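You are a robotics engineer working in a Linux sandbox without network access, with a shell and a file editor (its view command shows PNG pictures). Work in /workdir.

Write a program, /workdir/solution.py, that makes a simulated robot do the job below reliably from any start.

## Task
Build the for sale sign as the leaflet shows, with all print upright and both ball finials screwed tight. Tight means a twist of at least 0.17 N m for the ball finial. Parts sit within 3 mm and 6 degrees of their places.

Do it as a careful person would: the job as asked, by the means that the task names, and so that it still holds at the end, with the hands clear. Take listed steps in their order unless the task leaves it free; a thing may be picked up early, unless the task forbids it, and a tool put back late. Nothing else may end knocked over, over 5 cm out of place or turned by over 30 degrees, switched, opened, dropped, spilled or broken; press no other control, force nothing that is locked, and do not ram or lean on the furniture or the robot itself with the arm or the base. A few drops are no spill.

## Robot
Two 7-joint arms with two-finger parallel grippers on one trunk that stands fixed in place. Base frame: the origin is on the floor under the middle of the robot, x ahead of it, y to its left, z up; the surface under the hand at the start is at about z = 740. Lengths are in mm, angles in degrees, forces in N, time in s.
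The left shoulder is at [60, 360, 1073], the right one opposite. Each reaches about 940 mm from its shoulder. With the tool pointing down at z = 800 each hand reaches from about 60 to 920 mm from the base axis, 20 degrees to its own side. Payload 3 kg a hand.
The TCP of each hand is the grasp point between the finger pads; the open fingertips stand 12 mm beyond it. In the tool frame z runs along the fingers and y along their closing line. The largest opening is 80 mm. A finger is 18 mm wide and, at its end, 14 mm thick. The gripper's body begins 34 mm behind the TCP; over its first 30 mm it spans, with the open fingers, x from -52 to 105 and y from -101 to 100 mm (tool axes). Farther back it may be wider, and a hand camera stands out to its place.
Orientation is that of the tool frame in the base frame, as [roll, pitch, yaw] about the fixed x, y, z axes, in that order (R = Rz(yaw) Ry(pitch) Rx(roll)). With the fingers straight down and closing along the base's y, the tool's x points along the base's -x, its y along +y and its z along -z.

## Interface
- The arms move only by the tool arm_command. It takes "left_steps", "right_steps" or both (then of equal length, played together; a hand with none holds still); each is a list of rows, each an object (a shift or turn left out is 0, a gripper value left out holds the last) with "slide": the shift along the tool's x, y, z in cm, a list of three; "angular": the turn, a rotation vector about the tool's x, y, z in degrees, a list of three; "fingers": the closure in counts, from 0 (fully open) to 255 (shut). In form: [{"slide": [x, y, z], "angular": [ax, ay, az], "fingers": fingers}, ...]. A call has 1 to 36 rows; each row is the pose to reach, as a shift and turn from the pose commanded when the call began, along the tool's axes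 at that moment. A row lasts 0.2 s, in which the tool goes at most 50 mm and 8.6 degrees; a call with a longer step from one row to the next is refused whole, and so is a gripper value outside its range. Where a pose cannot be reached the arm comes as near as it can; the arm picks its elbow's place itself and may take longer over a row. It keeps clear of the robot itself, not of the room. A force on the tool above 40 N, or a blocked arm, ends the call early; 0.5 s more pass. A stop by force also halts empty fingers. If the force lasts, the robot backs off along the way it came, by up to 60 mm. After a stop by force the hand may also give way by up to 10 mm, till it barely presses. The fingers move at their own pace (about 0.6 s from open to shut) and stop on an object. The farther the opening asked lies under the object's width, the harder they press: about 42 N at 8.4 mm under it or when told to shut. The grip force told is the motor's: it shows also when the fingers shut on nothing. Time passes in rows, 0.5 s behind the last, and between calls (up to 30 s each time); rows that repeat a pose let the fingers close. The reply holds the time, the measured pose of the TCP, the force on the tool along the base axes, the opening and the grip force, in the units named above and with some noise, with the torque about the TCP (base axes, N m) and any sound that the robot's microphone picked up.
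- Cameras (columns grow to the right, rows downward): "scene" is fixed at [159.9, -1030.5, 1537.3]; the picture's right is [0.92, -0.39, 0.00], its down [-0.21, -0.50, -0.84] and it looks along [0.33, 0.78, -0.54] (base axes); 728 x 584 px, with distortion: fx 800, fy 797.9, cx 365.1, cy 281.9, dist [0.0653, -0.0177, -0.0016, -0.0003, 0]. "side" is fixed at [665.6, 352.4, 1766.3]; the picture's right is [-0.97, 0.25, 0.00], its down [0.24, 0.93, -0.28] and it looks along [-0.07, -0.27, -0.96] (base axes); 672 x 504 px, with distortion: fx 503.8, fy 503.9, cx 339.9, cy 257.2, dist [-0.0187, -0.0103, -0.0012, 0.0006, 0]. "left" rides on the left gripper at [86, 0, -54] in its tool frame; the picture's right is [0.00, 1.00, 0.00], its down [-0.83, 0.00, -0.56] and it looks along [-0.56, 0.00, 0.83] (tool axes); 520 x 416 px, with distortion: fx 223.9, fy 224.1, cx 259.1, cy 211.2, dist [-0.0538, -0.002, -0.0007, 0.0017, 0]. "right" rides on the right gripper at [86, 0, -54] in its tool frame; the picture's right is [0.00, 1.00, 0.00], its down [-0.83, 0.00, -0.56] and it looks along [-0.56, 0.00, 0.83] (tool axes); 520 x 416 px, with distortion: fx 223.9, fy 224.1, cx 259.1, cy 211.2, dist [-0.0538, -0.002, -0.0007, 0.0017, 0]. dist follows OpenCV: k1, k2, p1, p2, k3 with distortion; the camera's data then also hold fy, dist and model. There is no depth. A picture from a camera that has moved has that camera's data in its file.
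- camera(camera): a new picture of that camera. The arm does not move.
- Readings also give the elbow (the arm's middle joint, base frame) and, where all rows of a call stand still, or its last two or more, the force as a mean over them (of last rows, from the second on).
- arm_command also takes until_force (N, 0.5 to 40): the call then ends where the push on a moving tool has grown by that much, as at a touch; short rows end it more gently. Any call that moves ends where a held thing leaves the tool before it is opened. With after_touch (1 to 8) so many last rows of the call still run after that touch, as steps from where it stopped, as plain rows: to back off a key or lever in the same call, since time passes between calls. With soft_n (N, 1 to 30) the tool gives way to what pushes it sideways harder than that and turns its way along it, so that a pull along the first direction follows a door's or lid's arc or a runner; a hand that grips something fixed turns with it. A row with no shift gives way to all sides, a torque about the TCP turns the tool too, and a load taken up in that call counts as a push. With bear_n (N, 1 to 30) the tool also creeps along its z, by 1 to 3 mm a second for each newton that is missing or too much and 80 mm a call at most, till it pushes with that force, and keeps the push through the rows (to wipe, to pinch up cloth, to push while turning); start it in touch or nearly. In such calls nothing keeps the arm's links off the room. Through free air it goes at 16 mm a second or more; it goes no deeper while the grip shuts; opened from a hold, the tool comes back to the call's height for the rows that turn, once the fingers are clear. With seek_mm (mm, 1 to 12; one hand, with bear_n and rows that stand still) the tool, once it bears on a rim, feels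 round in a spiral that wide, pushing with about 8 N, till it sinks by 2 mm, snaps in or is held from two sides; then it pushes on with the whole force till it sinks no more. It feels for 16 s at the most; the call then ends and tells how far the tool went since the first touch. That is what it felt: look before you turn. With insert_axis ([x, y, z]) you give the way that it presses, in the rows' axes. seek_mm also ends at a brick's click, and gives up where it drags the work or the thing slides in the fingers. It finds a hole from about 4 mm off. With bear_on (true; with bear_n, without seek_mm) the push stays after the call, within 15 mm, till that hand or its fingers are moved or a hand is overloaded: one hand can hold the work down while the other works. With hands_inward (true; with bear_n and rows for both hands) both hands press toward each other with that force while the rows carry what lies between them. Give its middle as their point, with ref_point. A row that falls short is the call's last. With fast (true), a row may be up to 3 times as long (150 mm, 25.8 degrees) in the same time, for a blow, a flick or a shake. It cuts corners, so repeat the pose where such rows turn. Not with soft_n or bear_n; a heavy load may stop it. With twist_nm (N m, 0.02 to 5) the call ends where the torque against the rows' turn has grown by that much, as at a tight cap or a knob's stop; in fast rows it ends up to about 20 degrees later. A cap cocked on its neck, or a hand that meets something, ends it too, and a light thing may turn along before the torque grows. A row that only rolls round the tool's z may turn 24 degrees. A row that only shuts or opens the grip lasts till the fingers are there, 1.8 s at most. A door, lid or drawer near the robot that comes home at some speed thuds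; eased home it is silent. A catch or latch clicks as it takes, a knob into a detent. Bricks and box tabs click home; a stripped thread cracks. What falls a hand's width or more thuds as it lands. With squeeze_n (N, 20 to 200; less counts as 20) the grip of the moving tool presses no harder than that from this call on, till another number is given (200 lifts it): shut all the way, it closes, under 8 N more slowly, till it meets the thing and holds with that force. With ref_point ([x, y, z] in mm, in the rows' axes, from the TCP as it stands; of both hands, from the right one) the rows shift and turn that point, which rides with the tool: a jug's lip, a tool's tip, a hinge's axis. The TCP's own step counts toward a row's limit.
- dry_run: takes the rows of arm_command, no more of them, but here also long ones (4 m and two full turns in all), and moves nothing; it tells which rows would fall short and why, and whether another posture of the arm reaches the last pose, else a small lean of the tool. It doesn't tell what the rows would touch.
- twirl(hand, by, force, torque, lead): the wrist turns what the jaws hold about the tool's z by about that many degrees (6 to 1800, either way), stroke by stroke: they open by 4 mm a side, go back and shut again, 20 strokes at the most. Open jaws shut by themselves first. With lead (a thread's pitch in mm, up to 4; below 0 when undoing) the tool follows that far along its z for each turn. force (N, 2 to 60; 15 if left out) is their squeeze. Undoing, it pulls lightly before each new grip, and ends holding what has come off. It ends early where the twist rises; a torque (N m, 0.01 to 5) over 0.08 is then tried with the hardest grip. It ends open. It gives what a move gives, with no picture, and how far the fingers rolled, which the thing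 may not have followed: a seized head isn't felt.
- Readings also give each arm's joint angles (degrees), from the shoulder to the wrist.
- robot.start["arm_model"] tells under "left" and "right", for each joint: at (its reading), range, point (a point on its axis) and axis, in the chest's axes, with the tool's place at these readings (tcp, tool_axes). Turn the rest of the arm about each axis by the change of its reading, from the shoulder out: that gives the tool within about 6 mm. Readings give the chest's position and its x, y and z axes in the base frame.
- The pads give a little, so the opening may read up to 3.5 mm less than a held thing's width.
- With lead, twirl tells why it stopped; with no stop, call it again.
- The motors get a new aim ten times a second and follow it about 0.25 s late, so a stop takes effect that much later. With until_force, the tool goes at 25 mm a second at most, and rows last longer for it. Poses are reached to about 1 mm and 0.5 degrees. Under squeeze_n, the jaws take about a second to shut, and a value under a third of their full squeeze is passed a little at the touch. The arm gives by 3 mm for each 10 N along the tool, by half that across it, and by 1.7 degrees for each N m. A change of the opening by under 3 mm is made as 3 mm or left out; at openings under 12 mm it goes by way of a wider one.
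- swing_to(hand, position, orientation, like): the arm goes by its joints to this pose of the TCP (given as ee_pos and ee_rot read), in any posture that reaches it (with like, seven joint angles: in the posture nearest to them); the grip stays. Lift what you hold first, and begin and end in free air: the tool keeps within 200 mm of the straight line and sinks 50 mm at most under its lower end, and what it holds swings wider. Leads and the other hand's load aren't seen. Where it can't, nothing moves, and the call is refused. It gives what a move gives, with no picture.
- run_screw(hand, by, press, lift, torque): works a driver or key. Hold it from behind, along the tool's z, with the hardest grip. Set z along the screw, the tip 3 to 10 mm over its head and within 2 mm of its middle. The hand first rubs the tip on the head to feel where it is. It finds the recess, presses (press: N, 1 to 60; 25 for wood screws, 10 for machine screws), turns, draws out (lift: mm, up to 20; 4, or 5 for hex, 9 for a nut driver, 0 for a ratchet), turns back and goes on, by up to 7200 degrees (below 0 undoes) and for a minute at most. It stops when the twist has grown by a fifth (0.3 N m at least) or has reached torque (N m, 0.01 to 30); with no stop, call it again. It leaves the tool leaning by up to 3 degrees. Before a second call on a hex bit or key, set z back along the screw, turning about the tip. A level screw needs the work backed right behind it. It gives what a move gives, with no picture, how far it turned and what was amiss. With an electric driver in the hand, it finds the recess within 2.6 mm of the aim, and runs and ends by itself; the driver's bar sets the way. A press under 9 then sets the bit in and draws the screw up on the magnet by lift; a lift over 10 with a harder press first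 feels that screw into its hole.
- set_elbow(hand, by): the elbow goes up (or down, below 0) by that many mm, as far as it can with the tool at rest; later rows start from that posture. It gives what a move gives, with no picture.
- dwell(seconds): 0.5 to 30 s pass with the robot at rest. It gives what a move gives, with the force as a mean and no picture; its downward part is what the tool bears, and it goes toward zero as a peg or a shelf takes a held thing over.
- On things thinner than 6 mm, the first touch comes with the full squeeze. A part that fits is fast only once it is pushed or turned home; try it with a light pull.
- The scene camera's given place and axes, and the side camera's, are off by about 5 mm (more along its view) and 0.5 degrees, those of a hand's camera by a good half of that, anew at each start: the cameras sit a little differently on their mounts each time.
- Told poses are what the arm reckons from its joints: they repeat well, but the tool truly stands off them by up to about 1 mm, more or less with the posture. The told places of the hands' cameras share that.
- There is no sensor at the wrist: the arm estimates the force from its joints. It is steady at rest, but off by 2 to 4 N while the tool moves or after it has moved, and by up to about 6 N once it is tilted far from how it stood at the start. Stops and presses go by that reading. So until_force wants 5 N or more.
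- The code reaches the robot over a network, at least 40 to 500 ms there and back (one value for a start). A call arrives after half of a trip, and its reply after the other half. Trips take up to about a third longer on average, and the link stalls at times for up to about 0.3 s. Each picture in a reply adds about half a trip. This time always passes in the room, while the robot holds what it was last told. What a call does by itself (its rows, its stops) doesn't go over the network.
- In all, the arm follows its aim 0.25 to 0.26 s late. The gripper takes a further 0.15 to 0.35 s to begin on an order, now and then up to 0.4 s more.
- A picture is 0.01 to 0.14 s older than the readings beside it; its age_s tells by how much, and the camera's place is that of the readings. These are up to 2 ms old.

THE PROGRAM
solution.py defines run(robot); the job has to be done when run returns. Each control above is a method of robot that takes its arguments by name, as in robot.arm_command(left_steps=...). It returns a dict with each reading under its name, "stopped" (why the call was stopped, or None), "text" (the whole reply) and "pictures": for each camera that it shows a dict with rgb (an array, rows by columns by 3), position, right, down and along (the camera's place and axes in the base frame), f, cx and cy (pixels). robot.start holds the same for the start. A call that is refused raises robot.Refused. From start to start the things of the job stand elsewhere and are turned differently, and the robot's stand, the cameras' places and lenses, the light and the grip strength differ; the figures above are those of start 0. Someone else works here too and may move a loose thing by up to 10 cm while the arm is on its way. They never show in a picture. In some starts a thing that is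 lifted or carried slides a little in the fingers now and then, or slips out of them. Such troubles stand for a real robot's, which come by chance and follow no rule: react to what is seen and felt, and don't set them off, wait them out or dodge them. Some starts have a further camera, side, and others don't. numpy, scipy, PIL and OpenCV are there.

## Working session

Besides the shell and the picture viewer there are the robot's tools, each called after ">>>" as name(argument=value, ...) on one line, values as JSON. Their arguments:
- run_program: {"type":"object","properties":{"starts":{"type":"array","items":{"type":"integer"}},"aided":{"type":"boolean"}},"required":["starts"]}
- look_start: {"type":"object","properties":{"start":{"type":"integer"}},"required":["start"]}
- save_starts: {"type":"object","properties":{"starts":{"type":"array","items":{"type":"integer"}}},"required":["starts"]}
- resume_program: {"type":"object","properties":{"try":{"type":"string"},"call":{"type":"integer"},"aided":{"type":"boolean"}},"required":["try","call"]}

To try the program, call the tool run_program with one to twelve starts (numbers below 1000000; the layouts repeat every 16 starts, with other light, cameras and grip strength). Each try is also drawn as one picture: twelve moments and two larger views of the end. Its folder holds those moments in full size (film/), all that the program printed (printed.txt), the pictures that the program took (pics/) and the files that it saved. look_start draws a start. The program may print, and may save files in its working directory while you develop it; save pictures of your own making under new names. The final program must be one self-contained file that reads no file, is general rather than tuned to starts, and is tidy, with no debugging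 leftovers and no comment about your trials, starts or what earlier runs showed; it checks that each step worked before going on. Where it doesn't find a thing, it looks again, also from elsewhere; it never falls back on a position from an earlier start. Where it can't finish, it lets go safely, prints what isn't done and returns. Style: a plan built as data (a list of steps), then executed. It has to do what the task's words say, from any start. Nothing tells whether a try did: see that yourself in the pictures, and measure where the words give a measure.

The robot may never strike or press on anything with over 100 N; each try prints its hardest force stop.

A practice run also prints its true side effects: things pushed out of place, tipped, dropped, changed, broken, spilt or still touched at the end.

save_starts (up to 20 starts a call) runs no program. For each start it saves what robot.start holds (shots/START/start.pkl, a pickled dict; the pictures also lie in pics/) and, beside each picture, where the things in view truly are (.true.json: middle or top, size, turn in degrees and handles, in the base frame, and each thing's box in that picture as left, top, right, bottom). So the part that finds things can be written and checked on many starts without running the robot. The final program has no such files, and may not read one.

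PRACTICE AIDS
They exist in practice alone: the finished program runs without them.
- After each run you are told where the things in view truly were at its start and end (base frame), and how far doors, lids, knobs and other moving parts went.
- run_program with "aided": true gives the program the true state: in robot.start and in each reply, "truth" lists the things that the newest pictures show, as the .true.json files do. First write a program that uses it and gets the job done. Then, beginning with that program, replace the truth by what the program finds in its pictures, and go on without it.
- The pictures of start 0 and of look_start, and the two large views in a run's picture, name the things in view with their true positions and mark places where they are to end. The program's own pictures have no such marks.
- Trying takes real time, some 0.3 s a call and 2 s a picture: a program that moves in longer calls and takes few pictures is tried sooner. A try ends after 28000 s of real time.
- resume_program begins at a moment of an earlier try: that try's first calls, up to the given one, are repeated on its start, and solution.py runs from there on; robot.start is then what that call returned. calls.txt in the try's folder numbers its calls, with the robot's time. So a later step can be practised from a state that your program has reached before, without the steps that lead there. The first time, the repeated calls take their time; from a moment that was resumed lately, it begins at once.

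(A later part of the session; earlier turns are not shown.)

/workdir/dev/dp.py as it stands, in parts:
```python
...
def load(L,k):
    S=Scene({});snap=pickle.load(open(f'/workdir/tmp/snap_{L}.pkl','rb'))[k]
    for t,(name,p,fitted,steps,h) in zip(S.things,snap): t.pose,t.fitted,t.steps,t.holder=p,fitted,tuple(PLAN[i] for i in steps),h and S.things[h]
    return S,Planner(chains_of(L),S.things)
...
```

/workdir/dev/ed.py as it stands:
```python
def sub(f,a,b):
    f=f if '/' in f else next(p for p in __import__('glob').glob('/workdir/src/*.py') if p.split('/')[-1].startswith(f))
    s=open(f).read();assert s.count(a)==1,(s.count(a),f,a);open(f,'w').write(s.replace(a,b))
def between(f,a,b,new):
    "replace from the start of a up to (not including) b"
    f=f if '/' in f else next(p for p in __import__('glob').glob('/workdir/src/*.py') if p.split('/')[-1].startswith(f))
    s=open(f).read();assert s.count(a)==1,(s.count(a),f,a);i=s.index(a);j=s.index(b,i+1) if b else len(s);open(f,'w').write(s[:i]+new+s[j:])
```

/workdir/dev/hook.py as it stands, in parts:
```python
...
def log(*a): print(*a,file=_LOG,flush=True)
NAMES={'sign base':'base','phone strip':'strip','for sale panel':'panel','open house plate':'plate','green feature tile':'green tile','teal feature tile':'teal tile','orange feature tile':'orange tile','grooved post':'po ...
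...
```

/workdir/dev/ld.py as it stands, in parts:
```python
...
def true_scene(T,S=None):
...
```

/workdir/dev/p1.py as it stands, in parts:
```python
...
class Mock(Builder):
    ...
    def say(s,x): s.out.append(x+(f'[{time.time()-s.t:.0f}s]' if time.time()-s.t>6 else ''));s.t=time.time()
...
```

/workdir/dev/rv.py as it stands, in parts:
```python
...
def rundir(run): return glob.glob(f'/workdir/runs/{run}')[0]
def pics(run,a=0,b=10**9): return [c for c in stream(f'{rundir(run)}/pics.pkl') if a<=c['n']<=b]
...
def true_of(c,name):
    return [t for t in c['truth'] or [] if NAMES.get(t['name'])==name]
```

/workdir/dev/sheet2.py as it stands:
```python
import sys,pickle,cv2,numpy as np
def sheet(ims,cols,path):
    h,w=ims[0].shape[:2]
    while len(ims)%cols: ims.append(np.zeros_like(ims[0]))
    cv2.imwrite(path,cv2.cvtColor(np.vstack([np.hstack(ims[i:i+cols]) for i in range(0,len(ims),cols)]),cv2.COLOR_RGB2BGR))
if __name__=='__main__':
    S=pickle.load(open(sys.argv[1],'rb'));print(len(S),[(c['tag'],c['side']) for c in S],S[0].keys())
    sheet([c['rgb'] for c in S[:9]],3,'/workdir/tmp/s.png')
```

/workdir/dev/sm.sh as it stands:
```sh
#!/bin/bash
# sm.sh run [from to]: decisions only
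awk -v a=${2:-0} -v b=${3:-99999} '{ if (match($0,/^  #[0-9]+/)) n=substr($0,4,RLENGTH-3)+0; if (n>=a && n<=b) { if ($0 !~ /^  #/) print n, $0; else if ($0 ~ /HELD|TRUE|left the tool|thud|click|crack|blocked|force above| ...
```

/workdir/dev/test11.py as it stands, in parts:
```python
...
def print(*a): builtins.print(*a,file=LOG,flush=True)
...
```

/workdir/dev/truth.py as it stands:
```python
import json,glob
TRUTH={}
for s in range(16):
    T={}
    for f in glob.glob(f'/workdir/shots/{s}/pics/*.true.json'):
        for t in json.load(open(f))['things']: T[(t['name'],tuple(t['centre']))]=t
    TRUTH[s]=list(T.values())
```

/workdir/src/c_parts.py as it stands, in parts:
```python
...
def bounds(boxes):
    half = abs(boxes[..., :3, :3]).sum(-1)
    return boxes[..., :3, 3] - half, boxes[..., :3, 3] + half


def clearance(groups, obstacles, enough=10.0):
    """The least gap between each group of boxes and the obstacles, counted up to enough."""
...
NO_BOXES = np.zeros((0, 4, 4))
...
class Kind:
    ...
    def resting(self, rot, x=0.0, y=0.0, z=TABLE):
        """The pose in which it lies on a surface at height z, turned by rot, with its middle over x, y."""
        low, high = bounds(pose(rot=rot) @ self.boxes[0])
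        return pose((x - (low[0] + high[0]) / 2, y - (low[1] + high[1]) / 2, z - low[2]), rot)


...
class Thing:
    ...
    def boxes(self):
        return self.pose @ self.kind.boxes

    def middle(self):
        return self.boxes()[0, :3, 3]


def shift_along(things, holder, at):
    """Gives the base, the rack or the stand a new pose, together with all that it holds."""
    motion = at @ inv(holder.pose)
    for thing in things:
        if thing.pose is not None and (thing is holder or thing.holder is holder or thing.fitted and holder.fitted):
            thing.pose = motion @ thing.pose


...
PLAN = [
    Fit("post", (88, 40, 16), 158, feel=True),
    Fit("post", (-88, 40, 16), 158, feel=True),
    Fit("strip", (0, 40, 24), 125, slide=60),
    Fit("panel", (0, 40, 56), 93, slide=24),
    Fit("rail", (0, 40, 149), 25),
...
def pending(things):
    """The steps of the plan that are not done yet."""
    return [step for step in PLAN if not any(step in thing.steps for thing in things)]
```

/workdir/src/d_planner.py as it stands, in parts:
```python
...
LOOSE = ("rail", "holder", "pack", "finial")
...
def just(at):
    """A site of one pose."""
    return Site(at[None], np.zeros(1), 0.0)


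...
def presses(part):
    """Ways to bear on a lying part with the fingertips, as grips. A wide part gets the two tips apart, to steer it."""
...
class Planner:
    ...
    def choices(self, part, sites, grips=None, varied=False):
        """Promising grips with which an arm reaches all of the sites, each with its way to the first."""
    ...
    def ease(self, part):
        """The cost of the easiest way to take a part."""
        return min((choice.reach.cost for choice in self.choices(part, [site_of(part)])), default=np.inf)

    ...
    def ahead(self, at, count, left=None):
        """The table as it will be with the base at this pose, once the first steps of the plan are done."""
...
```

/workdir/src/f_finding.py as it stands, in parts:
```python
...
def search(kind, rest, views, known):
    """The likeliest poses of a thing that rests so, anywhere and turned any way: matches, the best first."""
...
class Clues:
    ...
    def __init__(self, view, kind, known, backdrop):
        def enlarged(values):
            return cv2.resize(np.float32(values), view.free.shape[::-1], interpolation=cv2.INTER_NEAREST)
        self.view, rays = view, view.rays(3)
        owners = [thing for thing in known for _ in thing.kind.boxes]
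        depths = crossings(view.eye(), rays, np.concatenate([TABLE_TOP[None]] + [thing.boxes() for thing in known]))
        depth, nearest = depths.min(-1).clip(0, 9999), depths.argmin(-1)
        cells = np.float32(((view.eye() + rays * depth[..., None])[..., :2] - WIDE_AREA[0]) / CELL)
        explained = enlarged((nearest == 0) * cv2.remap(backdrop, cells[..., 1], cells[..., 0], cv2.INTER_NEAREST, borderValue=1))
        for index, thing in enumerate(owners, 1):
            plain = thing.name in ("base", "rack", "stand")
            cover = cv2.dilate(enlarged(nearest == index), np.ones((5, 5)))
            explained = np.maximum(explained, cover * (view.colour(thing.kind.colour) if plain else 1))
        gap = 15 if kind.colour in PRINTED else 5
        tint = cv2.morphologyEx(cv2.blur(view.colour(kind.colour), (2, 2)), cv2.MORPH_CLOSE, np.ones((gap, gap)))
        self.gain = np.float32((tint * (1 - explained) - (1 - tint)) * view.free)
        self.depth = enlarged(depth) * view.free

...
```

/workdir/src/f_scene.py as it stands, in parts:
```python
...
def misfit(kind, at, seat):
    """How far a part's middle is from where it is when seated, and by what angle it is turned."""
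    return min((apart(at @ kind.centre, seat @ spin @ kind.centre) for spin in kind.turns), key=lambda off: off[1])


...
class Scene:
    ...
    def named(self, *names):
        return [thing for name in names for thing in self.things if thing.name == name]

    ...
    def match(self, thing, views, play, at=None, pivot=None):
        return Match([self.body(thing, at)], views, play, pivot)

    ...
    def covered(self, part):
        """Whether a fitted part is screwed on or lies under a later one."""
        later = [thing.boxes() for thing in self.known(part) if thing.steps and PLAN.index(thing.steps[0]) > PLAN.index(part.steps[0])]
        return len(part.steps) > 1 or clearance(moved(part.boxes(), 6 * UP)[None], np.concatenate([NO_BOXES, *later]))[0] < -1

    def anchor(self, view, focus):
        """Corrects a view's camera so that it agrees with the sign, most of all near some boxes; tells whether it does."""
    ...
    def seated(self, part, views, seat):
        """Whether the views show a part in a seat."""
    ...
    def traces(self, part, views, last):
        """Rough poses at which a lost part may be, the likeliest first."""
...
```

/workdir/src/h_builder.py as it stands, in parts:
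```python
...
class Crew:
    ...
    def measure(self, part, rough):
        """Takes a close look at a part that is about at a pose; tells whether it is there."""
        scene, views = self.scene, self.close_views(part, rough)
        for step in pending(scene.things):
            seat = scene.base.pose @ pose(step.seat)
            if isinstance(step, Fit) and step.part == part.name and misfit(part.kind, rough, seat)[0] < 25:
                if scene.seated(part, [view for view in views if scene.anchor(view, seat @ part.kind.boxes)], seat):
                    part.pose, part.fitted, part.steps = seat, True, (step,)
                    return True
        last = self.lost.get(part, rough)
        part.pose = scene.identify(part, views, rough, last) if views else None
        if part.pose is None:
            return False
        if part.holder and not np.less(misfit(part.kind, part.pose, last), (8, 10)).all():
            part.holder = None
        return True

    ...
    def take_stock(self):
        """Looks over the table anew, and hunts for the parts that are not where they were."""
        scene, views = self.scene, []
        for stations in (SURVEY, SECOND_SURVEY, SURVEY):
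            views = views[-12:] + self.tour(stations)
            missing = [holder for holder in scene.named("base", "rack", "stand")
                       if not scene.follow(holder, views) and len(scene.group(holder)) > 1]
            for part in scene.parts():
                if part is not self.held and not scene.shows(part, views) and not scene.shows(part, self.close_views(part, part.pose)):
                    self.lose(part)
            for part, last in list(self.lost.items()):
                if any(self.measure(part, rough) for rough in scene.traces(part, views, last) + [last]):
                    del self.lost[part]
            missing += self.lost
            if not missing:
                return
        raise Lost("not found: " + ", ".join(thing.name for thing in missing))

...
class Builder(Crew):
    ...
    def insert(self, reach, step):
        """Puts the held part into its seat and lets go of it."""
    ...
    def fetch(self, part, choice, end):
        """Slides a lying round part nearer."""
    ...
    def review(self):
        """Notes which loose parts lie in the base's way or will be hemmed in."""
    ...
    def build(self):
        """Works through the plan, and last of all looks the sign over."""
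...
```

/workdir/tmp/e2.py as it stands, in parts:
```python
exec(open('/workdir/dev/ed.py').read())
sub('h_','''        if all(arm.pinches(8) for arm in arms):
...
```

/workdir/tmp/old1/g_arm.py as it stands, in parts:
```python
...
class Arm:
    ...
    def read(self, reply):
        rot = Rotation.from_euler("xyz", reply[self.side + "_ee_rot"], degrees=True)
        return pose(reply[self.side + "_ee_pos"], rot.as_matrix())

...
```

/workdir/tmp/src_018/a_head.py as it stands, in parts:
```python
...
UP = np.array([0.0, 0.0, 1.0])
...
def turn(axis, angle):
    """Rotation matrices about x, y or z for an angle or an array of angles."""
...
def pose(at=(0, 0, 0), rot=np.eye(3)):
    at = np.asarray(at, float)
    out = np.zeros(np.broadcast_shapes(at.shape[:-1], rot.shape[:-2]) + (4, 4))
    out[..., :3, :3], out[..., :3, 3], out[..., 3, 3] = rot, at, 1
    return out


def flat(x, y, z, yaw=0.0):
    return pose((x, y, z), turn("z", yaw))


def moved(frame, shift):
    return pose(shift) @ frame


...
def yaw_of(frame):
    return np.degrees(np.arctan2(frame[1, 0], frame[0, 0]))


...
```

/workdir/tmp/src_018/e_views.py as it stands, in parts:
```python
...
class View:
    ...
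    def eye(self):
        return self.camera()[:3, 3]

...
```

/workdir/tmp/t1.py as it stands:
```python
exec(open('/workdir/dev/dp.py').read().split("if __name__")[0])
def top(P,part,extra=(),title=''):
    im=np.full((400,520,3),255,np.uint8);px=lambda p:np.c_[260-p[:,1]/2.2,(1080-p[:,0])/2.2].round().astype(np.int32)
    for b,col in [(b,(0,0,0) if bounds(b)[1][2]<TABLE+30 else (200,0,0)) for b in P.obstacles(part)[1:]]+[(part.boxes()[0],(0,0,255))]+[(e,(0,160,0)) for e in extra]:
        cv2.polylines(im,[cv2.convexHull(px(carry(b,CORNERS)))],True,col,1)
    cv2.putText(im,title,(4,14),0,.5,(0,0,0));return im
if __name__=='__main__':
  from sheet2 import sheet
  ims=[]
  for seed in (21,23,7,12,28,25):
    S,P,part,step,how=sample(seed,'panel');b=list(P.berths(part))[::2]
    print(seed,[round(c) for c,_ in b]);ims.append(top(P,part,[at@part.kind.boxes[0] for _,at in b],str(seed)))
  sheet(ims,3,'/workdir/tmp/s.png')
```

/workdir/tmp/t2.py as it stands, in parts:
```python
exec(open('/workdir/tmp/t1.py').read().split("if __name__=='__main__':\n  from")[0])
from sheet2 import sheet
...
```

View /workdir/tmp/s.png

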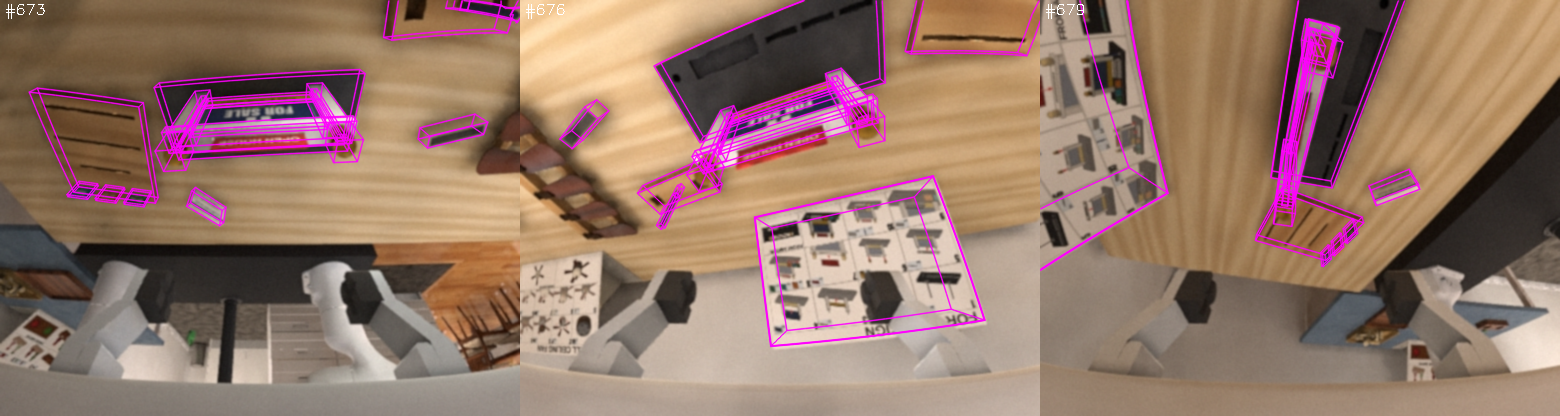

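```bash
cd /workdir && X="anchor|lookout|follow" W=250 dev/sm.sh 047_start101 484 560 | cut -c1-230; X="anchor|lookout|follow" W=250 dev/sm.sh 047_start103 875 1017 | cut -c1-200; grep -n "^SEEN\|^CLEARLY\|^PRINTED" src/*.py
```

```text
485 MOVE ('seat', 2, 52, None)
486 INJECT finial
 #487 1211s r n3 [661.2, -180.9, 1099.9] F [0.8, -0.5, 2.5] o 29.4 {'f': 29} heard: thud
488 TROUBLE the part has slipped out of the right hand
 #492 camera right TRUE finial [-25.1 -174. 7.5] dtilt 0 dyaw 0
 #494 camera right TRUE finial [-1.1 0. -0.5] dtilt 0 dyaw 0 TRUE finial [-25.1 -174. 7.5] dtilt 0 dyaw 0
 #496 camera right TRUE finial [-1.1 0. -0.5] dtilt 0 dyaw 0 TRUE finial [-25.1 -174. 7.5] dtilt 0 dyaw 0
 #498 camera right TRUE finial [-1.1 0. -0.5] dtilt 0 dyaw 0 TRUE finial [-25.1 -174. 7.5] dtilt 0 dyaw 0
 #500 camera right TRUE finial [-1.1 0. -0.5] dtilt 0 dyaw 0 TRUE finial [-25.1 -174. 7.5] dtilt 0 dyaw 0
 #502 camera right TRUE finial [-1.1 0. -0.5] dtilt 0 dyaw 0 TRUE finial [-25.1 -174. 7.5] dtilt 0 dyaw 0
 #506 camera left TRUE finial [-1.1 0. -0.5] dtilt 0 dyaw 0 TRUE finial [-25.1 -174. 7.5] dtilt 0 dyaw 0
 #508 camera left TRUE finial [-1.1 0. -0.5] dtilt 0 dyaw 0 TRUE finial [-25.1 -174. 7.5] dtilt 0 dyaw 0
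 #510 camera left TRUE finial [-1.1 0. -0.5] dtilt 0 dyaw 0 TRUE finial [-25.1 -174. 7.5] dtilt 0 dyaw 0
 #512 camera left TRUE finial [-1.1 0. -0.5] dtilt 0 dyaw 0 TRUE finial [-25.1 -174. 7.5] dtilt 0 dyaw 0
 #514 camera left TRUE finial [-1.1 0. -0.5] dtilt 0 dyaw 0 TRUE finial [-25.1 -174. 7.5] dtilt 0 dyaw 0
 #516 camera left TRUE finial [-1.1 0. -0.5] dtilt 0 dyaw 0 TRUE finial [-25.1 -174. 7.5] dtilt 0 dyaw 0
516 traces finial [(([692.9, -177. , 1134.6]), 0.0)]
 #520 camera right TRUE finial [-0.6 -0.2 -0.5] dtilt -0 dyaw 0 TRUE finial [-24.6 -174.2 7.5] dtilt -0 dyaw 0
 #523 camera right TRUE finial [-0.6 -0.2 -0.5] dtilt -0 dyaw 0 TRUE finial [-24.6 -174.2 7.5] dtilt -0 dyaw 0
 #526 camera right TRUE finial [-0.6 -0.2 -0.5] dtilt -0 dyaw 0 TRUE finial [-24.6 -174.2 7.5] dtilt -0 dyaw 0
526 identify finial -0.9 [((0.11), (0.04)), ((0.06), (0.02)), ((0.0), (0.0)), ((0.0), (0.0)), ((0.0), (0.0)), ((0.0), (0.0)), (0.0, (0.0)), (0.0, (0.0))]
 #529 camera right TRUE finial [-0.6 -0.2 -0.5] dtilt -0 dyaw 0 TRUE finial [-24.6 -174.2 7.5] dtilt -0 dyaw 0
 #531 camera right TRUE finial [-0.6 -0.2 -0.5] dtilt -0 dyaw 0 TRUE finial [-24.6 -174.2 7.5] dtilt -0 dyaw 0
 #533 camera right TRUE finial [-0.6 -0.2 -0.5] dtilt -0 dyaw 0 TRUE finial [-24.6 -174.2 7.5] dtilt -0 dyaw 0
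 #535 camera right TRUE finial [-0.6 -0.2 -0.5] dtilt -0 dyaw 0 TRUE finial [-24.6 -174.2 7.5] dtilt -0 dyaw 0
 #537 camera right TRUE finial [-0.6 -0.2 -0.5] dtilt -0 dyaw 0 TRUE finial [-24.6 -174.2 7.5] dtilt -0 dyaw 0
 #541 camera left TRUE finial [-0.6 -0.2 -0.5] dtilt -0 dyaw 0 TRUE finial [-24.6 -174.2 7.5] dtilt -0 dyaw 0
 #543 camera left TRUE finial [-0.6 -0.2 -0.5] dtilt -0 dyaw 0 TRUE finial [-24.6 -174.2 7.5] dtilt -0 dyaw 0
 #545 camera left TRUE finial [-0.6 -0.2 -0.5] dtilt -0 dyaw 0 TRUE finial [-24.6 -174.2 7.5] dtilt -0 dyaw 0
 #547 camera left TRUE finial [-0.6 -0.2 -0.5] dtilt -0 dyaw 0 TRUE finial [-24.6 -174.2 7.5] dtilt -0 dyaw 0
 #549 camera left TRUE finial [-0.6 -0.2 -0.5] dtilt -0 dyaw 0 TRUE finial [-24.6 -174.2 7.5] dtilt -0 dyaw 0
549 traces finial [(([692.9, -177. , 1134.6]), 0.0)]
 #553 camera right TRUE finial [-0.5 -0.1 -0.5] dtilt -0 dyaw 0 TRUE finial [-24.5 -174.1 7.5] dtilt -0 dyaw 0
 #556 camera right TRUE finial [-0.5 -0.1 -0.5] dtilt -0 dyaw 0 TRUE finial [-24.5 -174.1 7.5] dtilt -0 dyaw 0
 #559 camera right TRUE finial [-0.5 -0.1 -0.5] dtilt -0 dyaw 0 TRUE finial [-24.5 -174.1 7.5] dtilt -0 dyaw 0
559 identify finial -0.93 [((0.02), (0.01)), ((0.0), (0.0)), ((0.0), (0.0)), ((0.0), (0.0)), ((0.0), (0.0)), ((0.0), (0.0)), (0.0, (0.0)), (0.0, (0.0))]
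 #875 camera right HELD pen tool[-1.5 0.7 0.3] dz -0.1 dtilt -0 dyaw 0.0
875 gauge [-0.2 0. -0.6] [-0.1 -0. 0. ] s 0.81 0.86 0.71
 #877 camera left HELD pen tool[1.6 -0.1 0.9] dz -1.3 dtilt -0 dyaw 0.0
 #878 camera right HELD pen tool[-1.2 0.3 0.5] dz -0.3 dtilt -0 dyaw 0.0
878 gauge [-0.5 0. 0.3] [-0. 0.4 0. ] s 0.8 0.88 0.69
880 poke [0. 0.] 0.0 foot [-0.1 -0. -5.2] -5.2
 #881 camera left HELD pen tool[0.8 0.1 0.9] dz -0.8 dtilt -0 dyaw 0.0
 #882 camera right HELD pen tool[-0.7 -0.2 0.9] dz -0.8 dtilt -0 dyaw 0.0
882 gauge [-0.9 0.1 -0.1] [-0. 0.7 0. ] s 0.78 0.85 0.58
882 poke [0. 0.] 0.0 foot [0.2 -0.4 -4.9] -4.8
882 HITCH the hand cannot take the pen to its seat
882 MOVE ('seat', 0, 9, None)
 #892 camera left HELD pen tool[0.9 -0. 0.6] dz -0.8 dtilt 1 dyaw 0.0
 #893 camera right HELD pen tool[0.8 -0.3 0.7] dz -0.8 dtilt 1 dyaw 0.0
893 gauge [-0.4 0.2 0.3] [0.4 -0.2 -0.1] s 0.73 0.95 0.85
 #895 camera left HELD pen tool[1.2 0.2 0.9] dz -0.9 dtilt 1 dyaw 0.0
 #896 camera right HELD pen tool[1.2 -0.2 0.8] dz -0.9 dtilt 1 dyaw 0.0
896 gauge [-0.3 -0.1 0.4] [0.1 0.4 -0. ] s 0.72 0.95 0.88
900 poke [0. 0.] 0.0 foot [0.3 -0.1 -5.3] -5.3
 #901 camera left HELD pen tool[0.9 0.3 0.8] dz -0.7 dtilt 1 dyaw 0.0
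 #902 camera right HELD pen tool[1. -0.2 -0.5] dz 0.3 dtilt 1 dyaw 0.0
902 gauge [0.4 -0.1 -0.7] [-0.2 -0.7 0. ] s 0.7 0.97 0.86
902 poke [0. 0.] 0.0 foot [-0.2 0.3 -4.6] -4.5
904 sink left 1.1 height 0.0
 #907 camera left TRUE pen [5. 3.5 0. ] dtilt 5 dyaw 0
910 seated pen [4.6 2.8 -2.2] 5.0 s 0.71 0.96 near 0.07 0.72
923 seated pen [4.5 3. -0.3] 5.2 s 0.91 0.92 near 0.07 0.64
923 TROUBLE the pen does not sit in its seat
952 traces pen [(([618.9, -254.2, 810.3]), 0.64), (([619.1, -254.1, 810.3]), 0.63)]
964 seated pen [-2.6 4.4 -0.2] 5.0 s 0.91 0.93 near 0.07 0.65
964 identify pen 0.76 [((0.91), (0.89)), ((0.85), (0.49)), ((0.85), (0.49)), ((0.91), (0.89)), ((0.67), (0.38)), ((0.67), (0.57)), ((0.67), (0.57)), ((0.66), (0.39))]
964 print [0]
964 AWKWARD []
964 TAKE pen right 0 w 11.0 [0. -0. 64.5] z [-0.1 0. -1. ] tilt 3
 #968 camera right TRUE pen [0.6 1.5 0.2] dtilt -0 dyaw 0
971 sighted [0. 0.8] -0.0 s 0.95 0.94 bar 0.66
977 MOVE ('seat', 0, 8, None)
 #983 camera left HELD pen tool[-0.1 0.5 -0.2] dz -0.2 dtilt -0 dyaw 0.0
 #984 camera right HELD pen tool[-0.3 0.4 0.2] dz -0.2 dtilt -0 dyaw 0.0
984 gauge [0.4 0. -0.8] [-0.1 -0.5 -0. ] s 0.82 0.88 0.76
 #986 camera left HELD pen tool[-0.6 1. -0. ] dz -0.4 dtilt -0 dyaw 0.0
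 #987 camera right HELD pen tool[-1. 0.4 0.5] dz -0.4 dtilt -0 dyaw 0.0
987 gauge [-0.5 -0. -0. ] [-0. 0.2 -0. ] s 0.85 0.87 0.74
991 poke [0. 0.] 0.0 foot [0.5 -0.1 -4.6] -4.6
 #992 camera left HELD pen tool[-0.2 0.4 0.3] dz -0.4 dtilt -0 dyaw 0.0
 #993 camera right HELD pen tool[-0.3 -0. 0.4] dz -0.4 dtilt -0 dyaw 0.0
993 gauge [-0.8 -0.2 -0. ] [0. 0.7 -0. ] s 0.85 0.8 0.62
993 poke [0. 0.] 0.0 foot [1. 0.2 -4.5] -4.4
995 sink left 0.9 height 0.0
1001 seated pen [0.5 0.8 0.3] 0.3 s 0.84 0.94 near 0.77 0.77
1014 seated plate [-0.5 0.4 -0.8] 0.2 s 0.9 0.98 near 0.95 0.95
1014 seated orange tile [0.1 -0. 0.1] 0.0 s 0.76 0.99 near 0.81 0.81
1014 seated teal tile [0.1 0.1 0. ] 0.1 s 0.87 0.98 near 0.88 0.88
1014 seated green tile [-0.2 -0. -0. ] 0.2 s 0.91 1.0 near 0.83 0.83
1014 seated pack [-0.2 -0.1 -0.2] 0.2 s 0.93 1.0 near 0.95 0.95
1014 seated pen [0.3 0.4 -0. ] 0.1 s 0.81 0.91 near 0.74 0.74
src/e_views.py:25:PRINTED = ("navy", "red", "green", "teal", "yellow", "orange")     # gaps in these are letters and lines
src/f_finding.py:169:SEEN = 0.15             # the least score at which a thing counts as seen where it is expected
src/f_finding.py:170:CLEARLY_SEEN = 0.36     # and elsewhere
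```

```bash
cd /workdir && cat > tmp/e3.py <<'EOF'
exec(open('/workdir/dev/ed.py').read())
sub('f_f','''        for index, thing in enumerate(owners, 1):
            plain = thing.name in ("base", "rack", "stand")
''','''        vivid = kind.colour not in ("white", "grey", "navy")
        for index, thing in enumerate(owners, 1):
            plain = thing.name in ("base", "rack", "stand") or vivid and thing.name in ("post", "rail", "panel")
''')
sub('f_s','''        """Whether a fitted part is screwed on or lies under a later one."""''','''        """Whether a fitted part is screwed on, is guided all the way, or lies under a later one."""''')
sub('f_s','''        return len(part.steps) > 1 or clearance(moved(part.boxes(), 6 * UP)[None], np.concatenate([NO_BOXES, *later]))[0] < -1
''','''        beneath = clearance(moved(part.boxes(), 6 * UP)[None], np.concatenate([NO_BOXES, *later]))[0] < -1
        return len(part.steps) > 1 or part.steps[0].depth > part.kind.size[2] or beneath

    def seats(self, part):
        """The steps that are still to be done with such a part, each with its seat."""
        return [(step, self.base.pose @ pose(step.seat)) for step in pending(self.things)
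                if isinstance(step, Fit) and step.part == part.name]
''')
between('h_','''        for step in pending(scene.things):
            seat = scene.base.pose @ pose(step.seat)''','''        last = self.lost.get(part, rough)''','''        for step, seat in scene.seats(part):
            if misfit(part.kind, rough, seat)[0] < 25:
                if scene.seated(part, [view for view in views if scene.anchor(view, seat @ part.kind.boxes)], seat):
                    part.pose, part.fitted, part.steps = seat, True, (step,)
                    return True
''')
sub('h_','''                if any(self.measure(part, rough) for rough in scene.traces(part, views, last) + [last]):
''','''                below = [seat for _, seat in scene.seats(part) if np.linalg.norm((seat - last)[:2, 3]) < 70]
                if any(self.measure(part, rough) for rough in below + scene.traces(part, views, last)):
''')
EOF
python3 tmp/e3.py; cat dev/tr.py | head -20; cat > tmp/t3.py <<'EOF'
exec(open('/workdir/dev/rv.py').read())
import collections
# tilt of the fitted parts in the last pictures
for run in ['026_start79','026_start80','026_start81','026_start83','026_start84','047_start103','047_start105']:
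    T={}
    for c in pics(run)[-6:]:
        for t in c['truth'] or []: T[t['name']]=t['tilt']
    print(run,{NAMES.get(k,k):v for k,v in T.items() if v and k in NAMES})
EOF
python3 tmp/t3.py
```

```text
# tr.py RUN name:n ... : traces from the tour views before call n
exec(open('/workdir/dev/rv.py').read())
def backs(run,M):
    A=pics(run,0,140);first=next(c for c in A if c['belief'][-1][1] is not None);S=scene_of(first,M)
    S.note_backdrops([view_of(c,S) for c in A if c['n']<first['n']]);return S.backdrops
if __name__=='__main__':
  run=sys.argv[1];M=calibrated(run)[0] if run<'017' else None;B=backs(run,M)
  for a in sys.argv[2:]:
    name,n=a.split(':');n=int(n);P=[c for c in pics(run,n-60,n) if tool_of(c)[2,3]>1075 and c['last'][c['side']+'_opening']>79][-12:];S=scene_of(P[-1],M);S.backdrops=B
    part=next((t for t in S.named(name) if t.pose is None),S.named(name)[0]);part.pose=None
    last=[p for c in pics(run,0,n) for t,(nm,p,*_) in zip(S.things,c['belief']) if t is part and p is not None][-1]
    V=[view_of(c,S) for c in P];t0=time.time();VERB[0]=1;S.traces(part,V,last)
    print('    TRUE',{(tuple(t['centre']),t['tilt']) for c in P for t in true_of(c,name)},round(time.time()-t0),'s')
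026_start79 {}
026_start80 {}
026_start81 {}
026_start83 {}
026_start84 {}
047_start103 {}
047_start105 {}
```

```bash
cd /workdir && python3 dev/tr.py 047_start107 plate:669; python3 dev/tr.py 047_start101 finial:516; for s in 101 102 103 104 105 107; do python3 - <<EOF
exec(open('/workdir/dev/rv.py').read())
import re
run='047_start$s';n=0;jobs=[]
for l in open(rundir(run)+'/log.txt'):
    m=re.match(r'  #(\d+)',l)
    if m: n=int(m[1]);prev=l
    if l.startswith('TAKE'): name=re.match(r'TAKE ([a-z ]+) (left|right)',l)[1];n0=n
    if l.startswith('TROUBLE') and 'slipped' in l: jobs.append((n,name,eval(re.search(r'\[.*?\]',prev)[0]),n-n0))
A=pics(run)
for n,name,at,dn in jobs:
    T=[t for c in A if n<c['n']<n+45 for t in true_of(c,name)]
    t=min(T,key=lambda t:np.linalg.norm(np.array(t['centre'])[:2]-at[:2]),default=None)
    print(run[-3:],n,name,dn,np.round(at).astype(int),'->',t and (np.round(np.array(t['centre'])-(at[0],at[1],740)).astype(int).tolist(),t['tilt']))
EOF
done
```

```text
   traces plate [(array([ 638.9, -118.7,  913.7]), 0.63), (array([ 637.8, -111. ,  913.6]), 0.52), (array([ 639.6, -131. ,  914.3]), 0.38), (array([496.1, 216.4, 744.5]), 0.0)]
    TRUE {((639.0, -118.0, 913.0), 5)} 5 s
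   traces finial [(array([ 662.5, -177.6,  923.6]), 0.21), (array([ 674.5, -418.2,  761.3]), -0.82)]
    TRUE {((659.0, -177.0, 930.0), 0), ((683.0, -3.0, 922.0), 0)} 3 s
101 107 post 14 [ 860 -329 1108] -> ([0, -1, 94], 0)
101 329 rail 14 [520 -91 781] -> ([1, -2, 7], 0)
101 488 finial 16 [ 661 -181 1100] -> ([-2, 4, 190], 0)
102 110 post 17 [ 692  130 1061] -> ([0, 1, 90], 0)
102 336 rail 15 [ 654   50 1100] -> ([1, 2, 156], 0)
103 406 finial 16 [ 697  -35 1100] -> ([-2, -171, 182], 0)
103 542 plate 12 [696 229 987] -> ([0, -1, 25], 0)
103 742 holder 14 [ 525 -141 1061] -> ([-44, -21, 17], 0)
104 161 strip 31 [ 734    0 1100] -> ([-44, -54, 26], 90)
104 267 panel 13 [ 780  391 1094] -> ([4, 0, 52], 7)
104 360 rail 17 [755  41 968] -> ([0, 1, 156], 0)
105 106 post 14 [ 804 -367 1023] -> ([0, -1, 76], 0)
105 199 strip 13 [617 260 813] -> ([-4, -70, 22], 0)
105 595 orange tile 16 [ 577  -58 1062] -> ([-21, -290, 3], 90)
105 739 teal tile 14 [498 277 817] -> ([-1, -20, 29], 0)
105 895 holder 17 [ 574 -188 1044] -> ([1, 44, 33], 0)
107 109 post 16 [ 642 -205 1108] -> ([0, 0, 82], 0)
107 163 post 14 [ 771 -437  917] -> ([0, 0, 76], 0)
107 389 finial 15 [ 436 -172  942] -> ([2, 3, 12], 92)
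107 514 finial 15 [ 532 -134 1100] -> ([-84, -8, 12], 92)
107 640 plate 17 [ 637 -118  981] -> ([2, 0, 173], 5)
```

```bash
cd /workdir && cat > tmp/t4.py <<'EOF'
exec(open('/workdir/dev/ld.py').read())
for L in range(16):
    S=true_scene(TRUTH[L]);g=lambda n:S.named(n)[0].pose;fan=[t['centre'][:2] for t in TRUTH[L] if t['name']=='fan blade']
    lo=S.named(*LOOSE);gaps=[clearance(p.boxes()[None],S.boxes(p),100.)[0] for p in lo]
    f=lambda n:f'{g(n)[0,3]:.0f},{g(n)[1,3]:.0f},{yaw_of(g(n)):.0f}'
    print(L,'B',f('base'),'R',f('rack'),'S',f('stand'),fan[:1],' '.join(f'{p.name[0]}{p.middle()[0]:.0f},{p.middle()[1]:.0f}' for p in lo),'gap',np.round(gaps).astype(int),round(clearance(S.base.boxes()[None],np.r_[S.named('rack')[0].boxes(),S.named('stand')[0].boxes()],100.)[0]))
EOF
python3 tmp/t4.py
```

```text
0 B 638,-2,-90 R 688,334,-91 S 772,-288,-94 [] r509,93 h777,-77 p642,-411 f499,-233 f765,-173 gap [35 23 45 83 17] 56
1 B 735,-85,-91 R 784,286,-66 S 805,-361,-95 [] r533,149 h618,-179 p448,-336 f835,-119 f496,-255 gap [100  22  25  20  25] 28
2 B 622,-79,-91 R 678,212,-97 S 746,-350,-82 [] r450,-85 h453,-296 p752,6 f351,-347 f567,-443 gap [ 54  54  29  78 100] 32
3 B 513,-30,118 R 688,286,-104 S 811,-318,-113 [] r775,-52 h541,-323 p696,-12 f609,-375 f706,-257 gap [45 48 45 48 63] 94
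4 B 578,-13,-171 R 736,285,-88 S 784,-238,-78 [] r560,-241 h870,32 p574,-461 f848,-424 f652,-249 gap [51 96 68 90 52] 100
5 B 800,-96,68 R 740,208,-80 S 889,-388,-83 [] r520,-91 h506,-288 p636,-378 f756,-322 f656,-454 gap [100 100  37  44  37] 48
6 B 748,37,65 R 622,357,-89 S 851,-238,-91 [] r499,139 h529,-175 p707,-311 f490,-109 f779,-338 gap [30 25 34 25 17] 57
7 B 654,-118,-89 R 726,232,-85 S 766,-451,-93 [] r462,65 h482,-162 p483,-386 f580,-453 f944,-315 gap [ 99  58  74  74 100] 88
8 B 716,53,-106 R 690,386,-87 S 815,-261,-88 [[580.0, -488.0]] r558,0 h603,-271 p913,-308 f615,-170 f692,-306 gap [31 22 35 53 22] 69
9 B 616,-87,-91 R 583,192,-93 S 796,-426,-97 [] r405,-172 h673,-443 p726,-150 f503,-435 f788,-296 gap [100  41  38 100  30] 22
10 B 713,-117,-90 R 771,206,-93 S 852,-398,-84 [] r532,74 h653,-337 p762,-374 f898,-95 f837,-225 gap [43 36 33 97 36] 50
11 B 597,-120,-87 R 532,192,-101 S 762,-378,-81 [] r408,-373 h582,-471 p726,-162 f441,-166 f460,-285 gap [50 62 30 71 50] 38
12 B 669,-6,-165 R 620,225,-96 S 794,-323,-93 [] r417,-120 h755,-171 p568,-370 f460,115 f549,-269 gap [75 51 69 29 69] 45
13 B 753,-53,92 R 517,123,-106 S 782,-372,-90 [] r560,-117 h430,-336 p418,-240 f572,-269 f635,-231 gap [33 31 31 42 36] 54
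14 B 685,-123,-93 R 645,222,-117 S 770,-390,-90 [] r460,-95 h574,-357 p451,-404 f485,-320 f876,-354 gap [61 29 57 54 49] 19
15 B 696,-101,-87 R 772,182,-92 S 809,-378,-92 [] r528,31 h693,-466 p487,-278 f612,-425 f580,-112 gap [ 35  35 100  35  29] 28
```

```bash
cd /workdir && cat > dev/syn.py <<'EOF'
# syn.py SEED0 SEED1 : the planner on made-up layouts
exec(open('/workdir/dev/p1.py').read().split("if __name__")[0])
def shuffle(S,rng):
    hs=S.named('base','rack','stand');orig=[h.pose for h in hs]
    for p in S.named(*LOOSE): p.pose=None
    while True:
        off=np.r_[rng.uniform(-25,25,2),0]
        for h,at in zip(hs,orig): shift_along(S.things,h,moved(at,off+np.r_[rng.uniform(-22,22,2),0])@flat(0,0,0,rng.uniform(-10,10)+180*(h is S.base and rng.random()<.25)))
        if min(clearance(h.boxes()[None],np.concatenate([o.boxes() for o in hs if o is not h]),50.)[0] for h in hs)>18: break
    sx,sy=hs[2].pose[:2,3]
    for p in S.named(*LOOSE):
        while True:
            at=p.kind.resting(turn('z',rng.uniform(0,360))@(turn('y',90) if p.name=='finial' else np.eye(3)),sx+rng.uniform(-390,170 if p.name!='rail' else -30),sy+rng.uniform(-110,400))
            lo,hi=bounds(at@p.kind.boxes[0])
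            if lo[0]>330 and hi[0]<965 and lo[1]>-520 and clearance((at@p.kind.boxes)[None],S.boxes(),50.)[0]>17: p.pose=at;break
class Syn(Mock):
    def drag(s,part,c,end): s.say(f'|drag {part.name}');s.planner.shunned.append(c.reach.tool);part.pose=end
def make(seed):
    B=Syn(seed%16);shuffle(B.scene,np.random.default_rng(seed));return B
if __name__=='__main__':
  for seed in (range(int(sys.argv[1]),int(sys.argv[2])) if len(sys.argv)==3 else map(int,sys.argv[2:])):
    B=make(seed);t0=time.time()
    try: B.build()
    except Lost as e: B.say('LOST '+str(e))
    print(seed,' '.join(B.out),round(time.time()-t0),flush=True)
EOF
(python3 dev/syn.py 0 32 > tmp/syna.txt 2>&1 &) ; python3 dev/syn.py 32 64 > tmp/synb.txt 2>&1; sleep 100; echo done
```

```text
Still running in the background as job /tmp/bash_jobs.1000/86d192329bd4 (pid 12027).
```

```bash
cd /workdir; wc -l tmp/syna.txt tmp/synb.txt; pgrep -fa syn.py | head; grep -hE "LOST|Trace|Error" tmp/syn[ab].txt | cut -c1-500
```

```text
   22 tmp/syna.txt
   22 tmp/synb.txt
   44 total
4 site[34s] |HAUL [0. 0.] 30 True |post r1 seat0t0/5 |post r1 seat0t0/5 |strip l47 hand12/1 seat9t7/3 |panel l3 seat0t22/3 |rail r1 seat0t0/4 |finia l7[7s] seat2t45/8 scrr0 LOST trouble 64
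7 site[12s] |post r1 seat0t0/5 |post r1 seat0t0/5 |strip l47 hand12/1 seat9t7/5 |panel l1 seat0t15/4 |rail r1 seat0t0/6 |finia r8 seat2t45/8 scrr0 LOST trouble 35
10 site[72s] |rail l1 table0/4 |HAUL [-60.  90.] 0 True |post r1 seat0t14/5 |post r1 seat1t22/5 |strip l62 hand18/3 seat15t37/12 LOST trouble 89
12 site[24s] |post r1 seat0t7/4 |post r1 seat0t0/4 |strip l47[7s] hand12/1 seat9t7/3 |panel l0 seat0t0/3 |rail l1 seat0t0/3 |finia r7 seat3t59/6 scrl0 LOST trouble[7s] 59
15 site[12s] |post r1 seat0t7/5 |post r1 seat0t7/5 |strip l55 hand18/3 seat14t22/4 LOST trouble 28
19 site[19s] |post r1 seat0t0/5 |post r1 seat0t14/3 |strip l47 hand13/1 seat9t7/3 |panel l0 seat0t7/5 |rail r1 seat0t0/3 LOST trouble[15s] 54
41 site[16s] |post r1 seat0t0/4 |post r1 seat0t0/4 |strip l47 hand12/1 seat9t7/5 |panel l0 seat0t0/5 |rail r1 seat0t0/6 |finia r10 seat2t45/9 scrr0 LOST trouble 41
42 site[45s] |HAUL [-30.  30.] 30 True |pack r8 table0/5 |post r1 seat0t7/5 |finia r10 table0/12 |post r1 seat0t14/2 LOST trouble 64
51 site[16s] |post r1 seat0t0/3 |post r1 seat0t7/5 |strip l53[6s] hand18/3 seat14t22/3 |panel l0 seat0t0/4 |rail r2 seat0t7/3 |finia l7[8s] seat2t45/9 scrl0 LOST trouble[7s] 52
```

```bash
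cd /workdir && cat > tmp/t5.py <<'EOF'
exec(open('/workdir/dev/syn.py').read().split("if __name__=='__main__':\n  for seed in (")[0])
exec('def top'+open('/workdir/tmp/t1.py').read().split('def top')[1].split('if __name__')[0])
from sheet2 import sheet
ims=[]
for seed in map(int,sys.argv[1:]):
    B=make(seed);lose=B.lose;got=[]
    B.lose=lambda p:got.append(p)
    try: B.build()
    except Lost: pass
    if not got: print(seed,'no loss');continue
    part=got[0];P=B.planner;step=pending(P.things)[0];pickle.dump([(t.name,t.pose,t.fitted,[PLAN.index(x) for x in t.steps],t.holder and P.things.index(t.holder)) for t in P.things],open(f'/workdir/tmp/syn_{seed}.pkl','wb'))
    print(seed,part.name,part.middle(),'ease',np.round(P.ease(part)),'seat',np.round(min([c.cost for c in P.choices(part,[P.seat(step)])],default=np.inf)),'press',len(P.choices(part,[just(part.pose)],presses(part))),flush=True)
    ims.append(top(P,part,[],str(seed)))
pickle.dump(ims,open(f'/workdir/tmp/ims_{sys.argv[1]}.pkl','wb'))
EOF
sleep 240; wc -l tmp/syn[ab].txt; pgrep -f syn.py; grep -hE "LOST|Trace|Error" tmp/syn[ab].txt | cut -d' ' -f1 | tr '\n' ' '
```

```text
   26 tmp/syna.txt
   26 tmp/synb.txt
   52 total
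12031
12032
4 7 10 12 15 19 22 23 41 42 51 56 
```

```bash
cd /workdir && pkill -f dev/syn.py; (python3 tmp/t5.py 4 7 10 12 15 19 > tmp/a.txt 2>&1 &); python3 tmp/t5.py 22 23 41 42 51 56 > tmp/b.txt 2>&1; while pgrep -f tmp/t5.py >/dev/null; do sleep 3; done; cat tmp/a.txt tmp/b.txt; python3 -c "
import sys,pickle;sys.path.insert(0,'dev')
from sheet2 import sheet
I=[i[40:330,40:480] for s in (4,22) for i in pickle.load(open(f'tmp/ims_{s}.pkl','rb'))];sheet([i.copy() for i in I],4,'tmp/s.png')"
```

```text
4 finial [926.1  84.7 752. ] ease inf seat 0.0 press 9
7 finial [ 855.2 -223.6  752. ] ease inf seat 0.0 press 16
10 panel [892.  199.1 792. ] ease inf seat 0.0 press 4
12 finial [921.8 -14.9 752. ] ease inf seat 0.0 press 0
15 panel [881.2 186.6 792. ] ease inf seat 0.0 press 4
19 finial [911.2  46.7 752. ] ease inf seat 0.0 press 9
22 finial [937.5  11.5 752. ] ease inf seat 0.0 press 0
23 finial [ 940.2 -400.1  752. ] ease inf seat 0.0 press 6
41 finial [ 934.4 -153.4  752. ] ease inf seat 0.0 press 0
42 strip [825.7 209.7 762. ] ease inf seat 8.0 press 74
51 finial [ 921.2 -402.5  752. ] ease inf seat 0.0 press 29
56 pack [893.    2.9 765.5] ease inf seat 5.0 press 1
```

View /workdir/tmp/s.png

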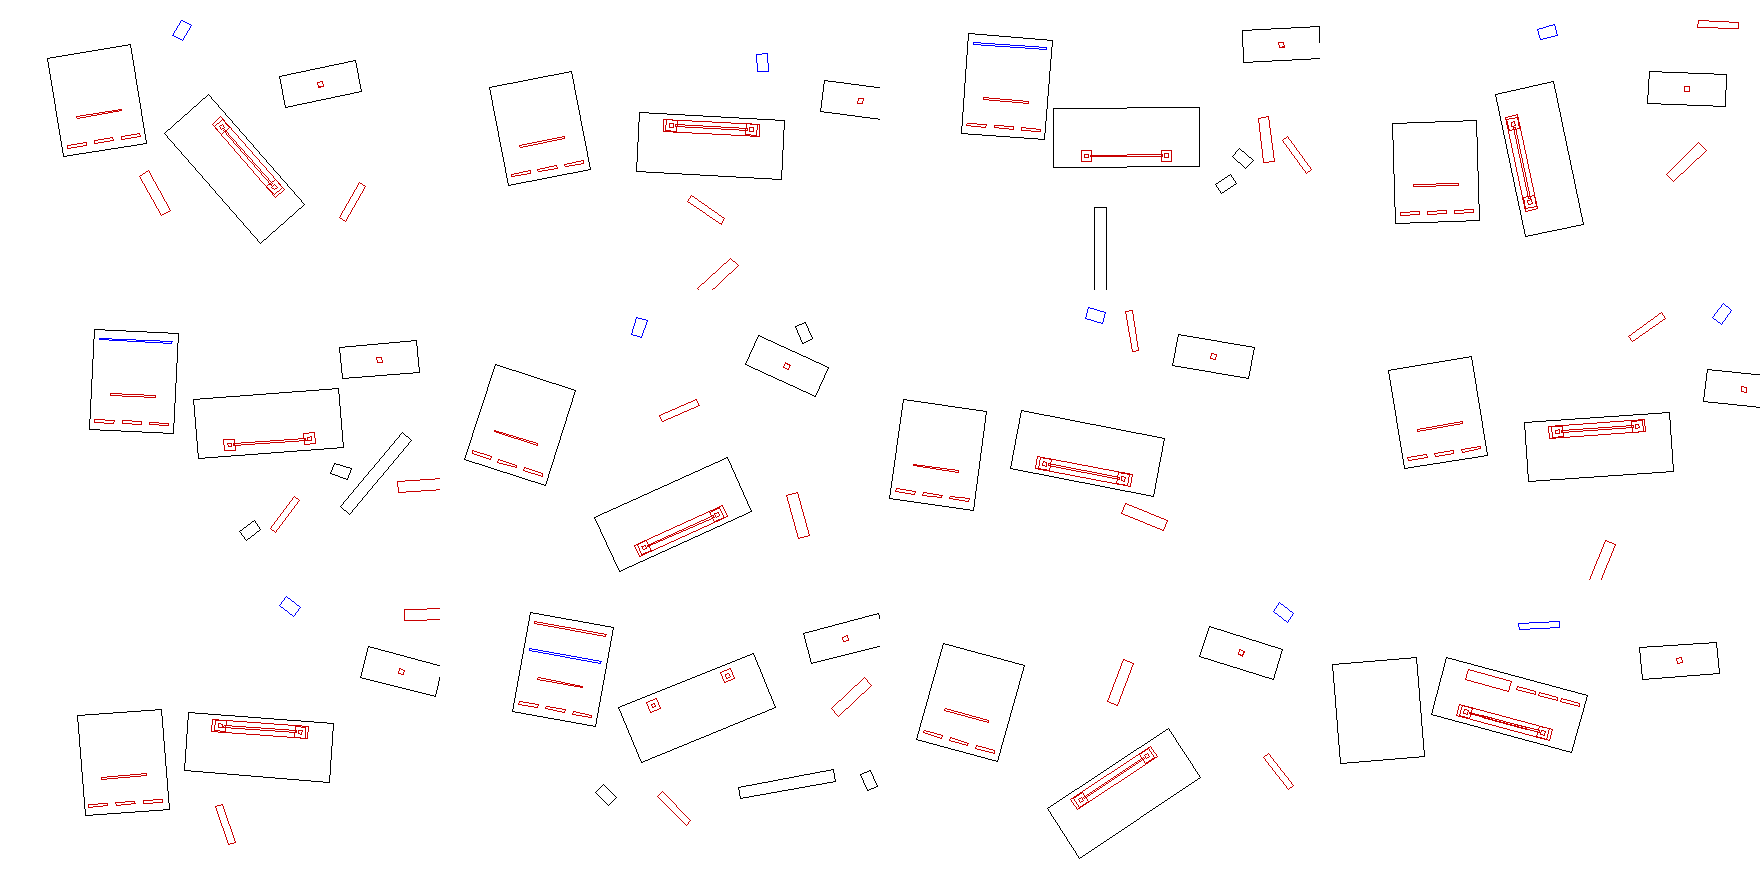

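```bash
cd /workdir && cat > tmp/t6.py <<'EOF'
exec(open('/workdir/dev/rv.py').read())
import re
for d in sorted(glob.glob('/workdir/runs/0*/log.txt')):
    run=d.split('/')[-2];n=0;jobs=[]
    if run<'016': continue
    for l in open(d):
        m=re.match(r'  #(\d+)',l)
        if m: n=int(m[1])
        m=re.match(r'TROUBLE the (.*) is not where it was',l)
        if m: jobs.append((n,m[1]))
    if not jobs: continue
    A=pics(run)
    for n,name in jobs:
        name={'sign':'base'}.get(name,name)
        a={tuple(t['centre'][:2]) for c in A if c['n']<45 for t in true_of(c,name)};b={tuple(t['centre'][:2]) for c in A if n<c['n']<n+30 for t in true_of(c,name)}
        print(run,n,name,a-b,'->',b-a)
EOF
python3 tmp/t6.py; cat > tmp/t7.py <<'EOF'
exec(open('/workdir/dev/syn.py').read().split("if __name__=='__main__':\n  for seed in (")[0])
for seed in (7,23,51):
    B=make(seed);P=B.planner;part=max(B.scene.named('finial'),key=lambda p:p.middle()[0])
    for cnt in (0,2):
        Q=P.ahead(P.base.pose,cnt);tw=Q.things[P.things.index(part)];f=Q.fetch(tw)
        print(seed,cnt,part.middle(),'ease',np.round(Q.ease(tw)),'fetch',f and round(f[0].cost),'press',len(Q.choices(tw,[just(tw.pose)],presses(tw))),'drag',(w:=Q.drag(tw)) and (round(w[0].cost),(w[1]-tw.pose)[:2,3]))
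    B.review();print([p.name for p in B.awkward])
EOF
python3 tmp/t7.py
```

```text
016_start3 406 finial {(609.0, -375.0)} -> {(673.0, -421.0)}
016_start3 472 base set() -> set()
018_start72 573 orange tile {(601.0, 383.0)} -> {(534.0, 387.0)}
018_start74 506 finial {(837.0, -225.0), (898.0, -95.0)} -> {(612.0, -208.0), (767.0, -290.0)}
018_start77 603 holder {(430.0, -336.0)} -> {(358.0, -326.0)}
018_start78 363 finial {(876.0, -354.0), (485.0, -320.0)} -> {(721.0, -213.0), (502.0, -376.0)}
026_start80 229 panel set() -> set()
026_start81 332 panel set() -> set()
026_start82 348 finial {(567.0, -443.0)} -> {(491.0, -429.0)}
026_start83 573 holder {(541.0, -323.0)} -> {(587.0, -398.0)}
7 0 [ 855.2 -223.6  752. ] ease inf fetch None press 102 drag None
7 2 [ 855.2 -223.6  752. ] ease inf fetch None press 99 drag None
['finial']
23 0 [ 940.2 -400.1  752. ] ease inf fetch None press 0 drag None
23 2 [ 940.2 -400.1  752. ] ease inf fetch None press 6 drag None
['finial', 'pack']
51 0 [ 921.2 -402.5  752. ] ease inf fetch None press 0 drag None
51 2 [ 921.2 -402.5  752. ] ease inf fetch None press 29 drag None
['finial']
```

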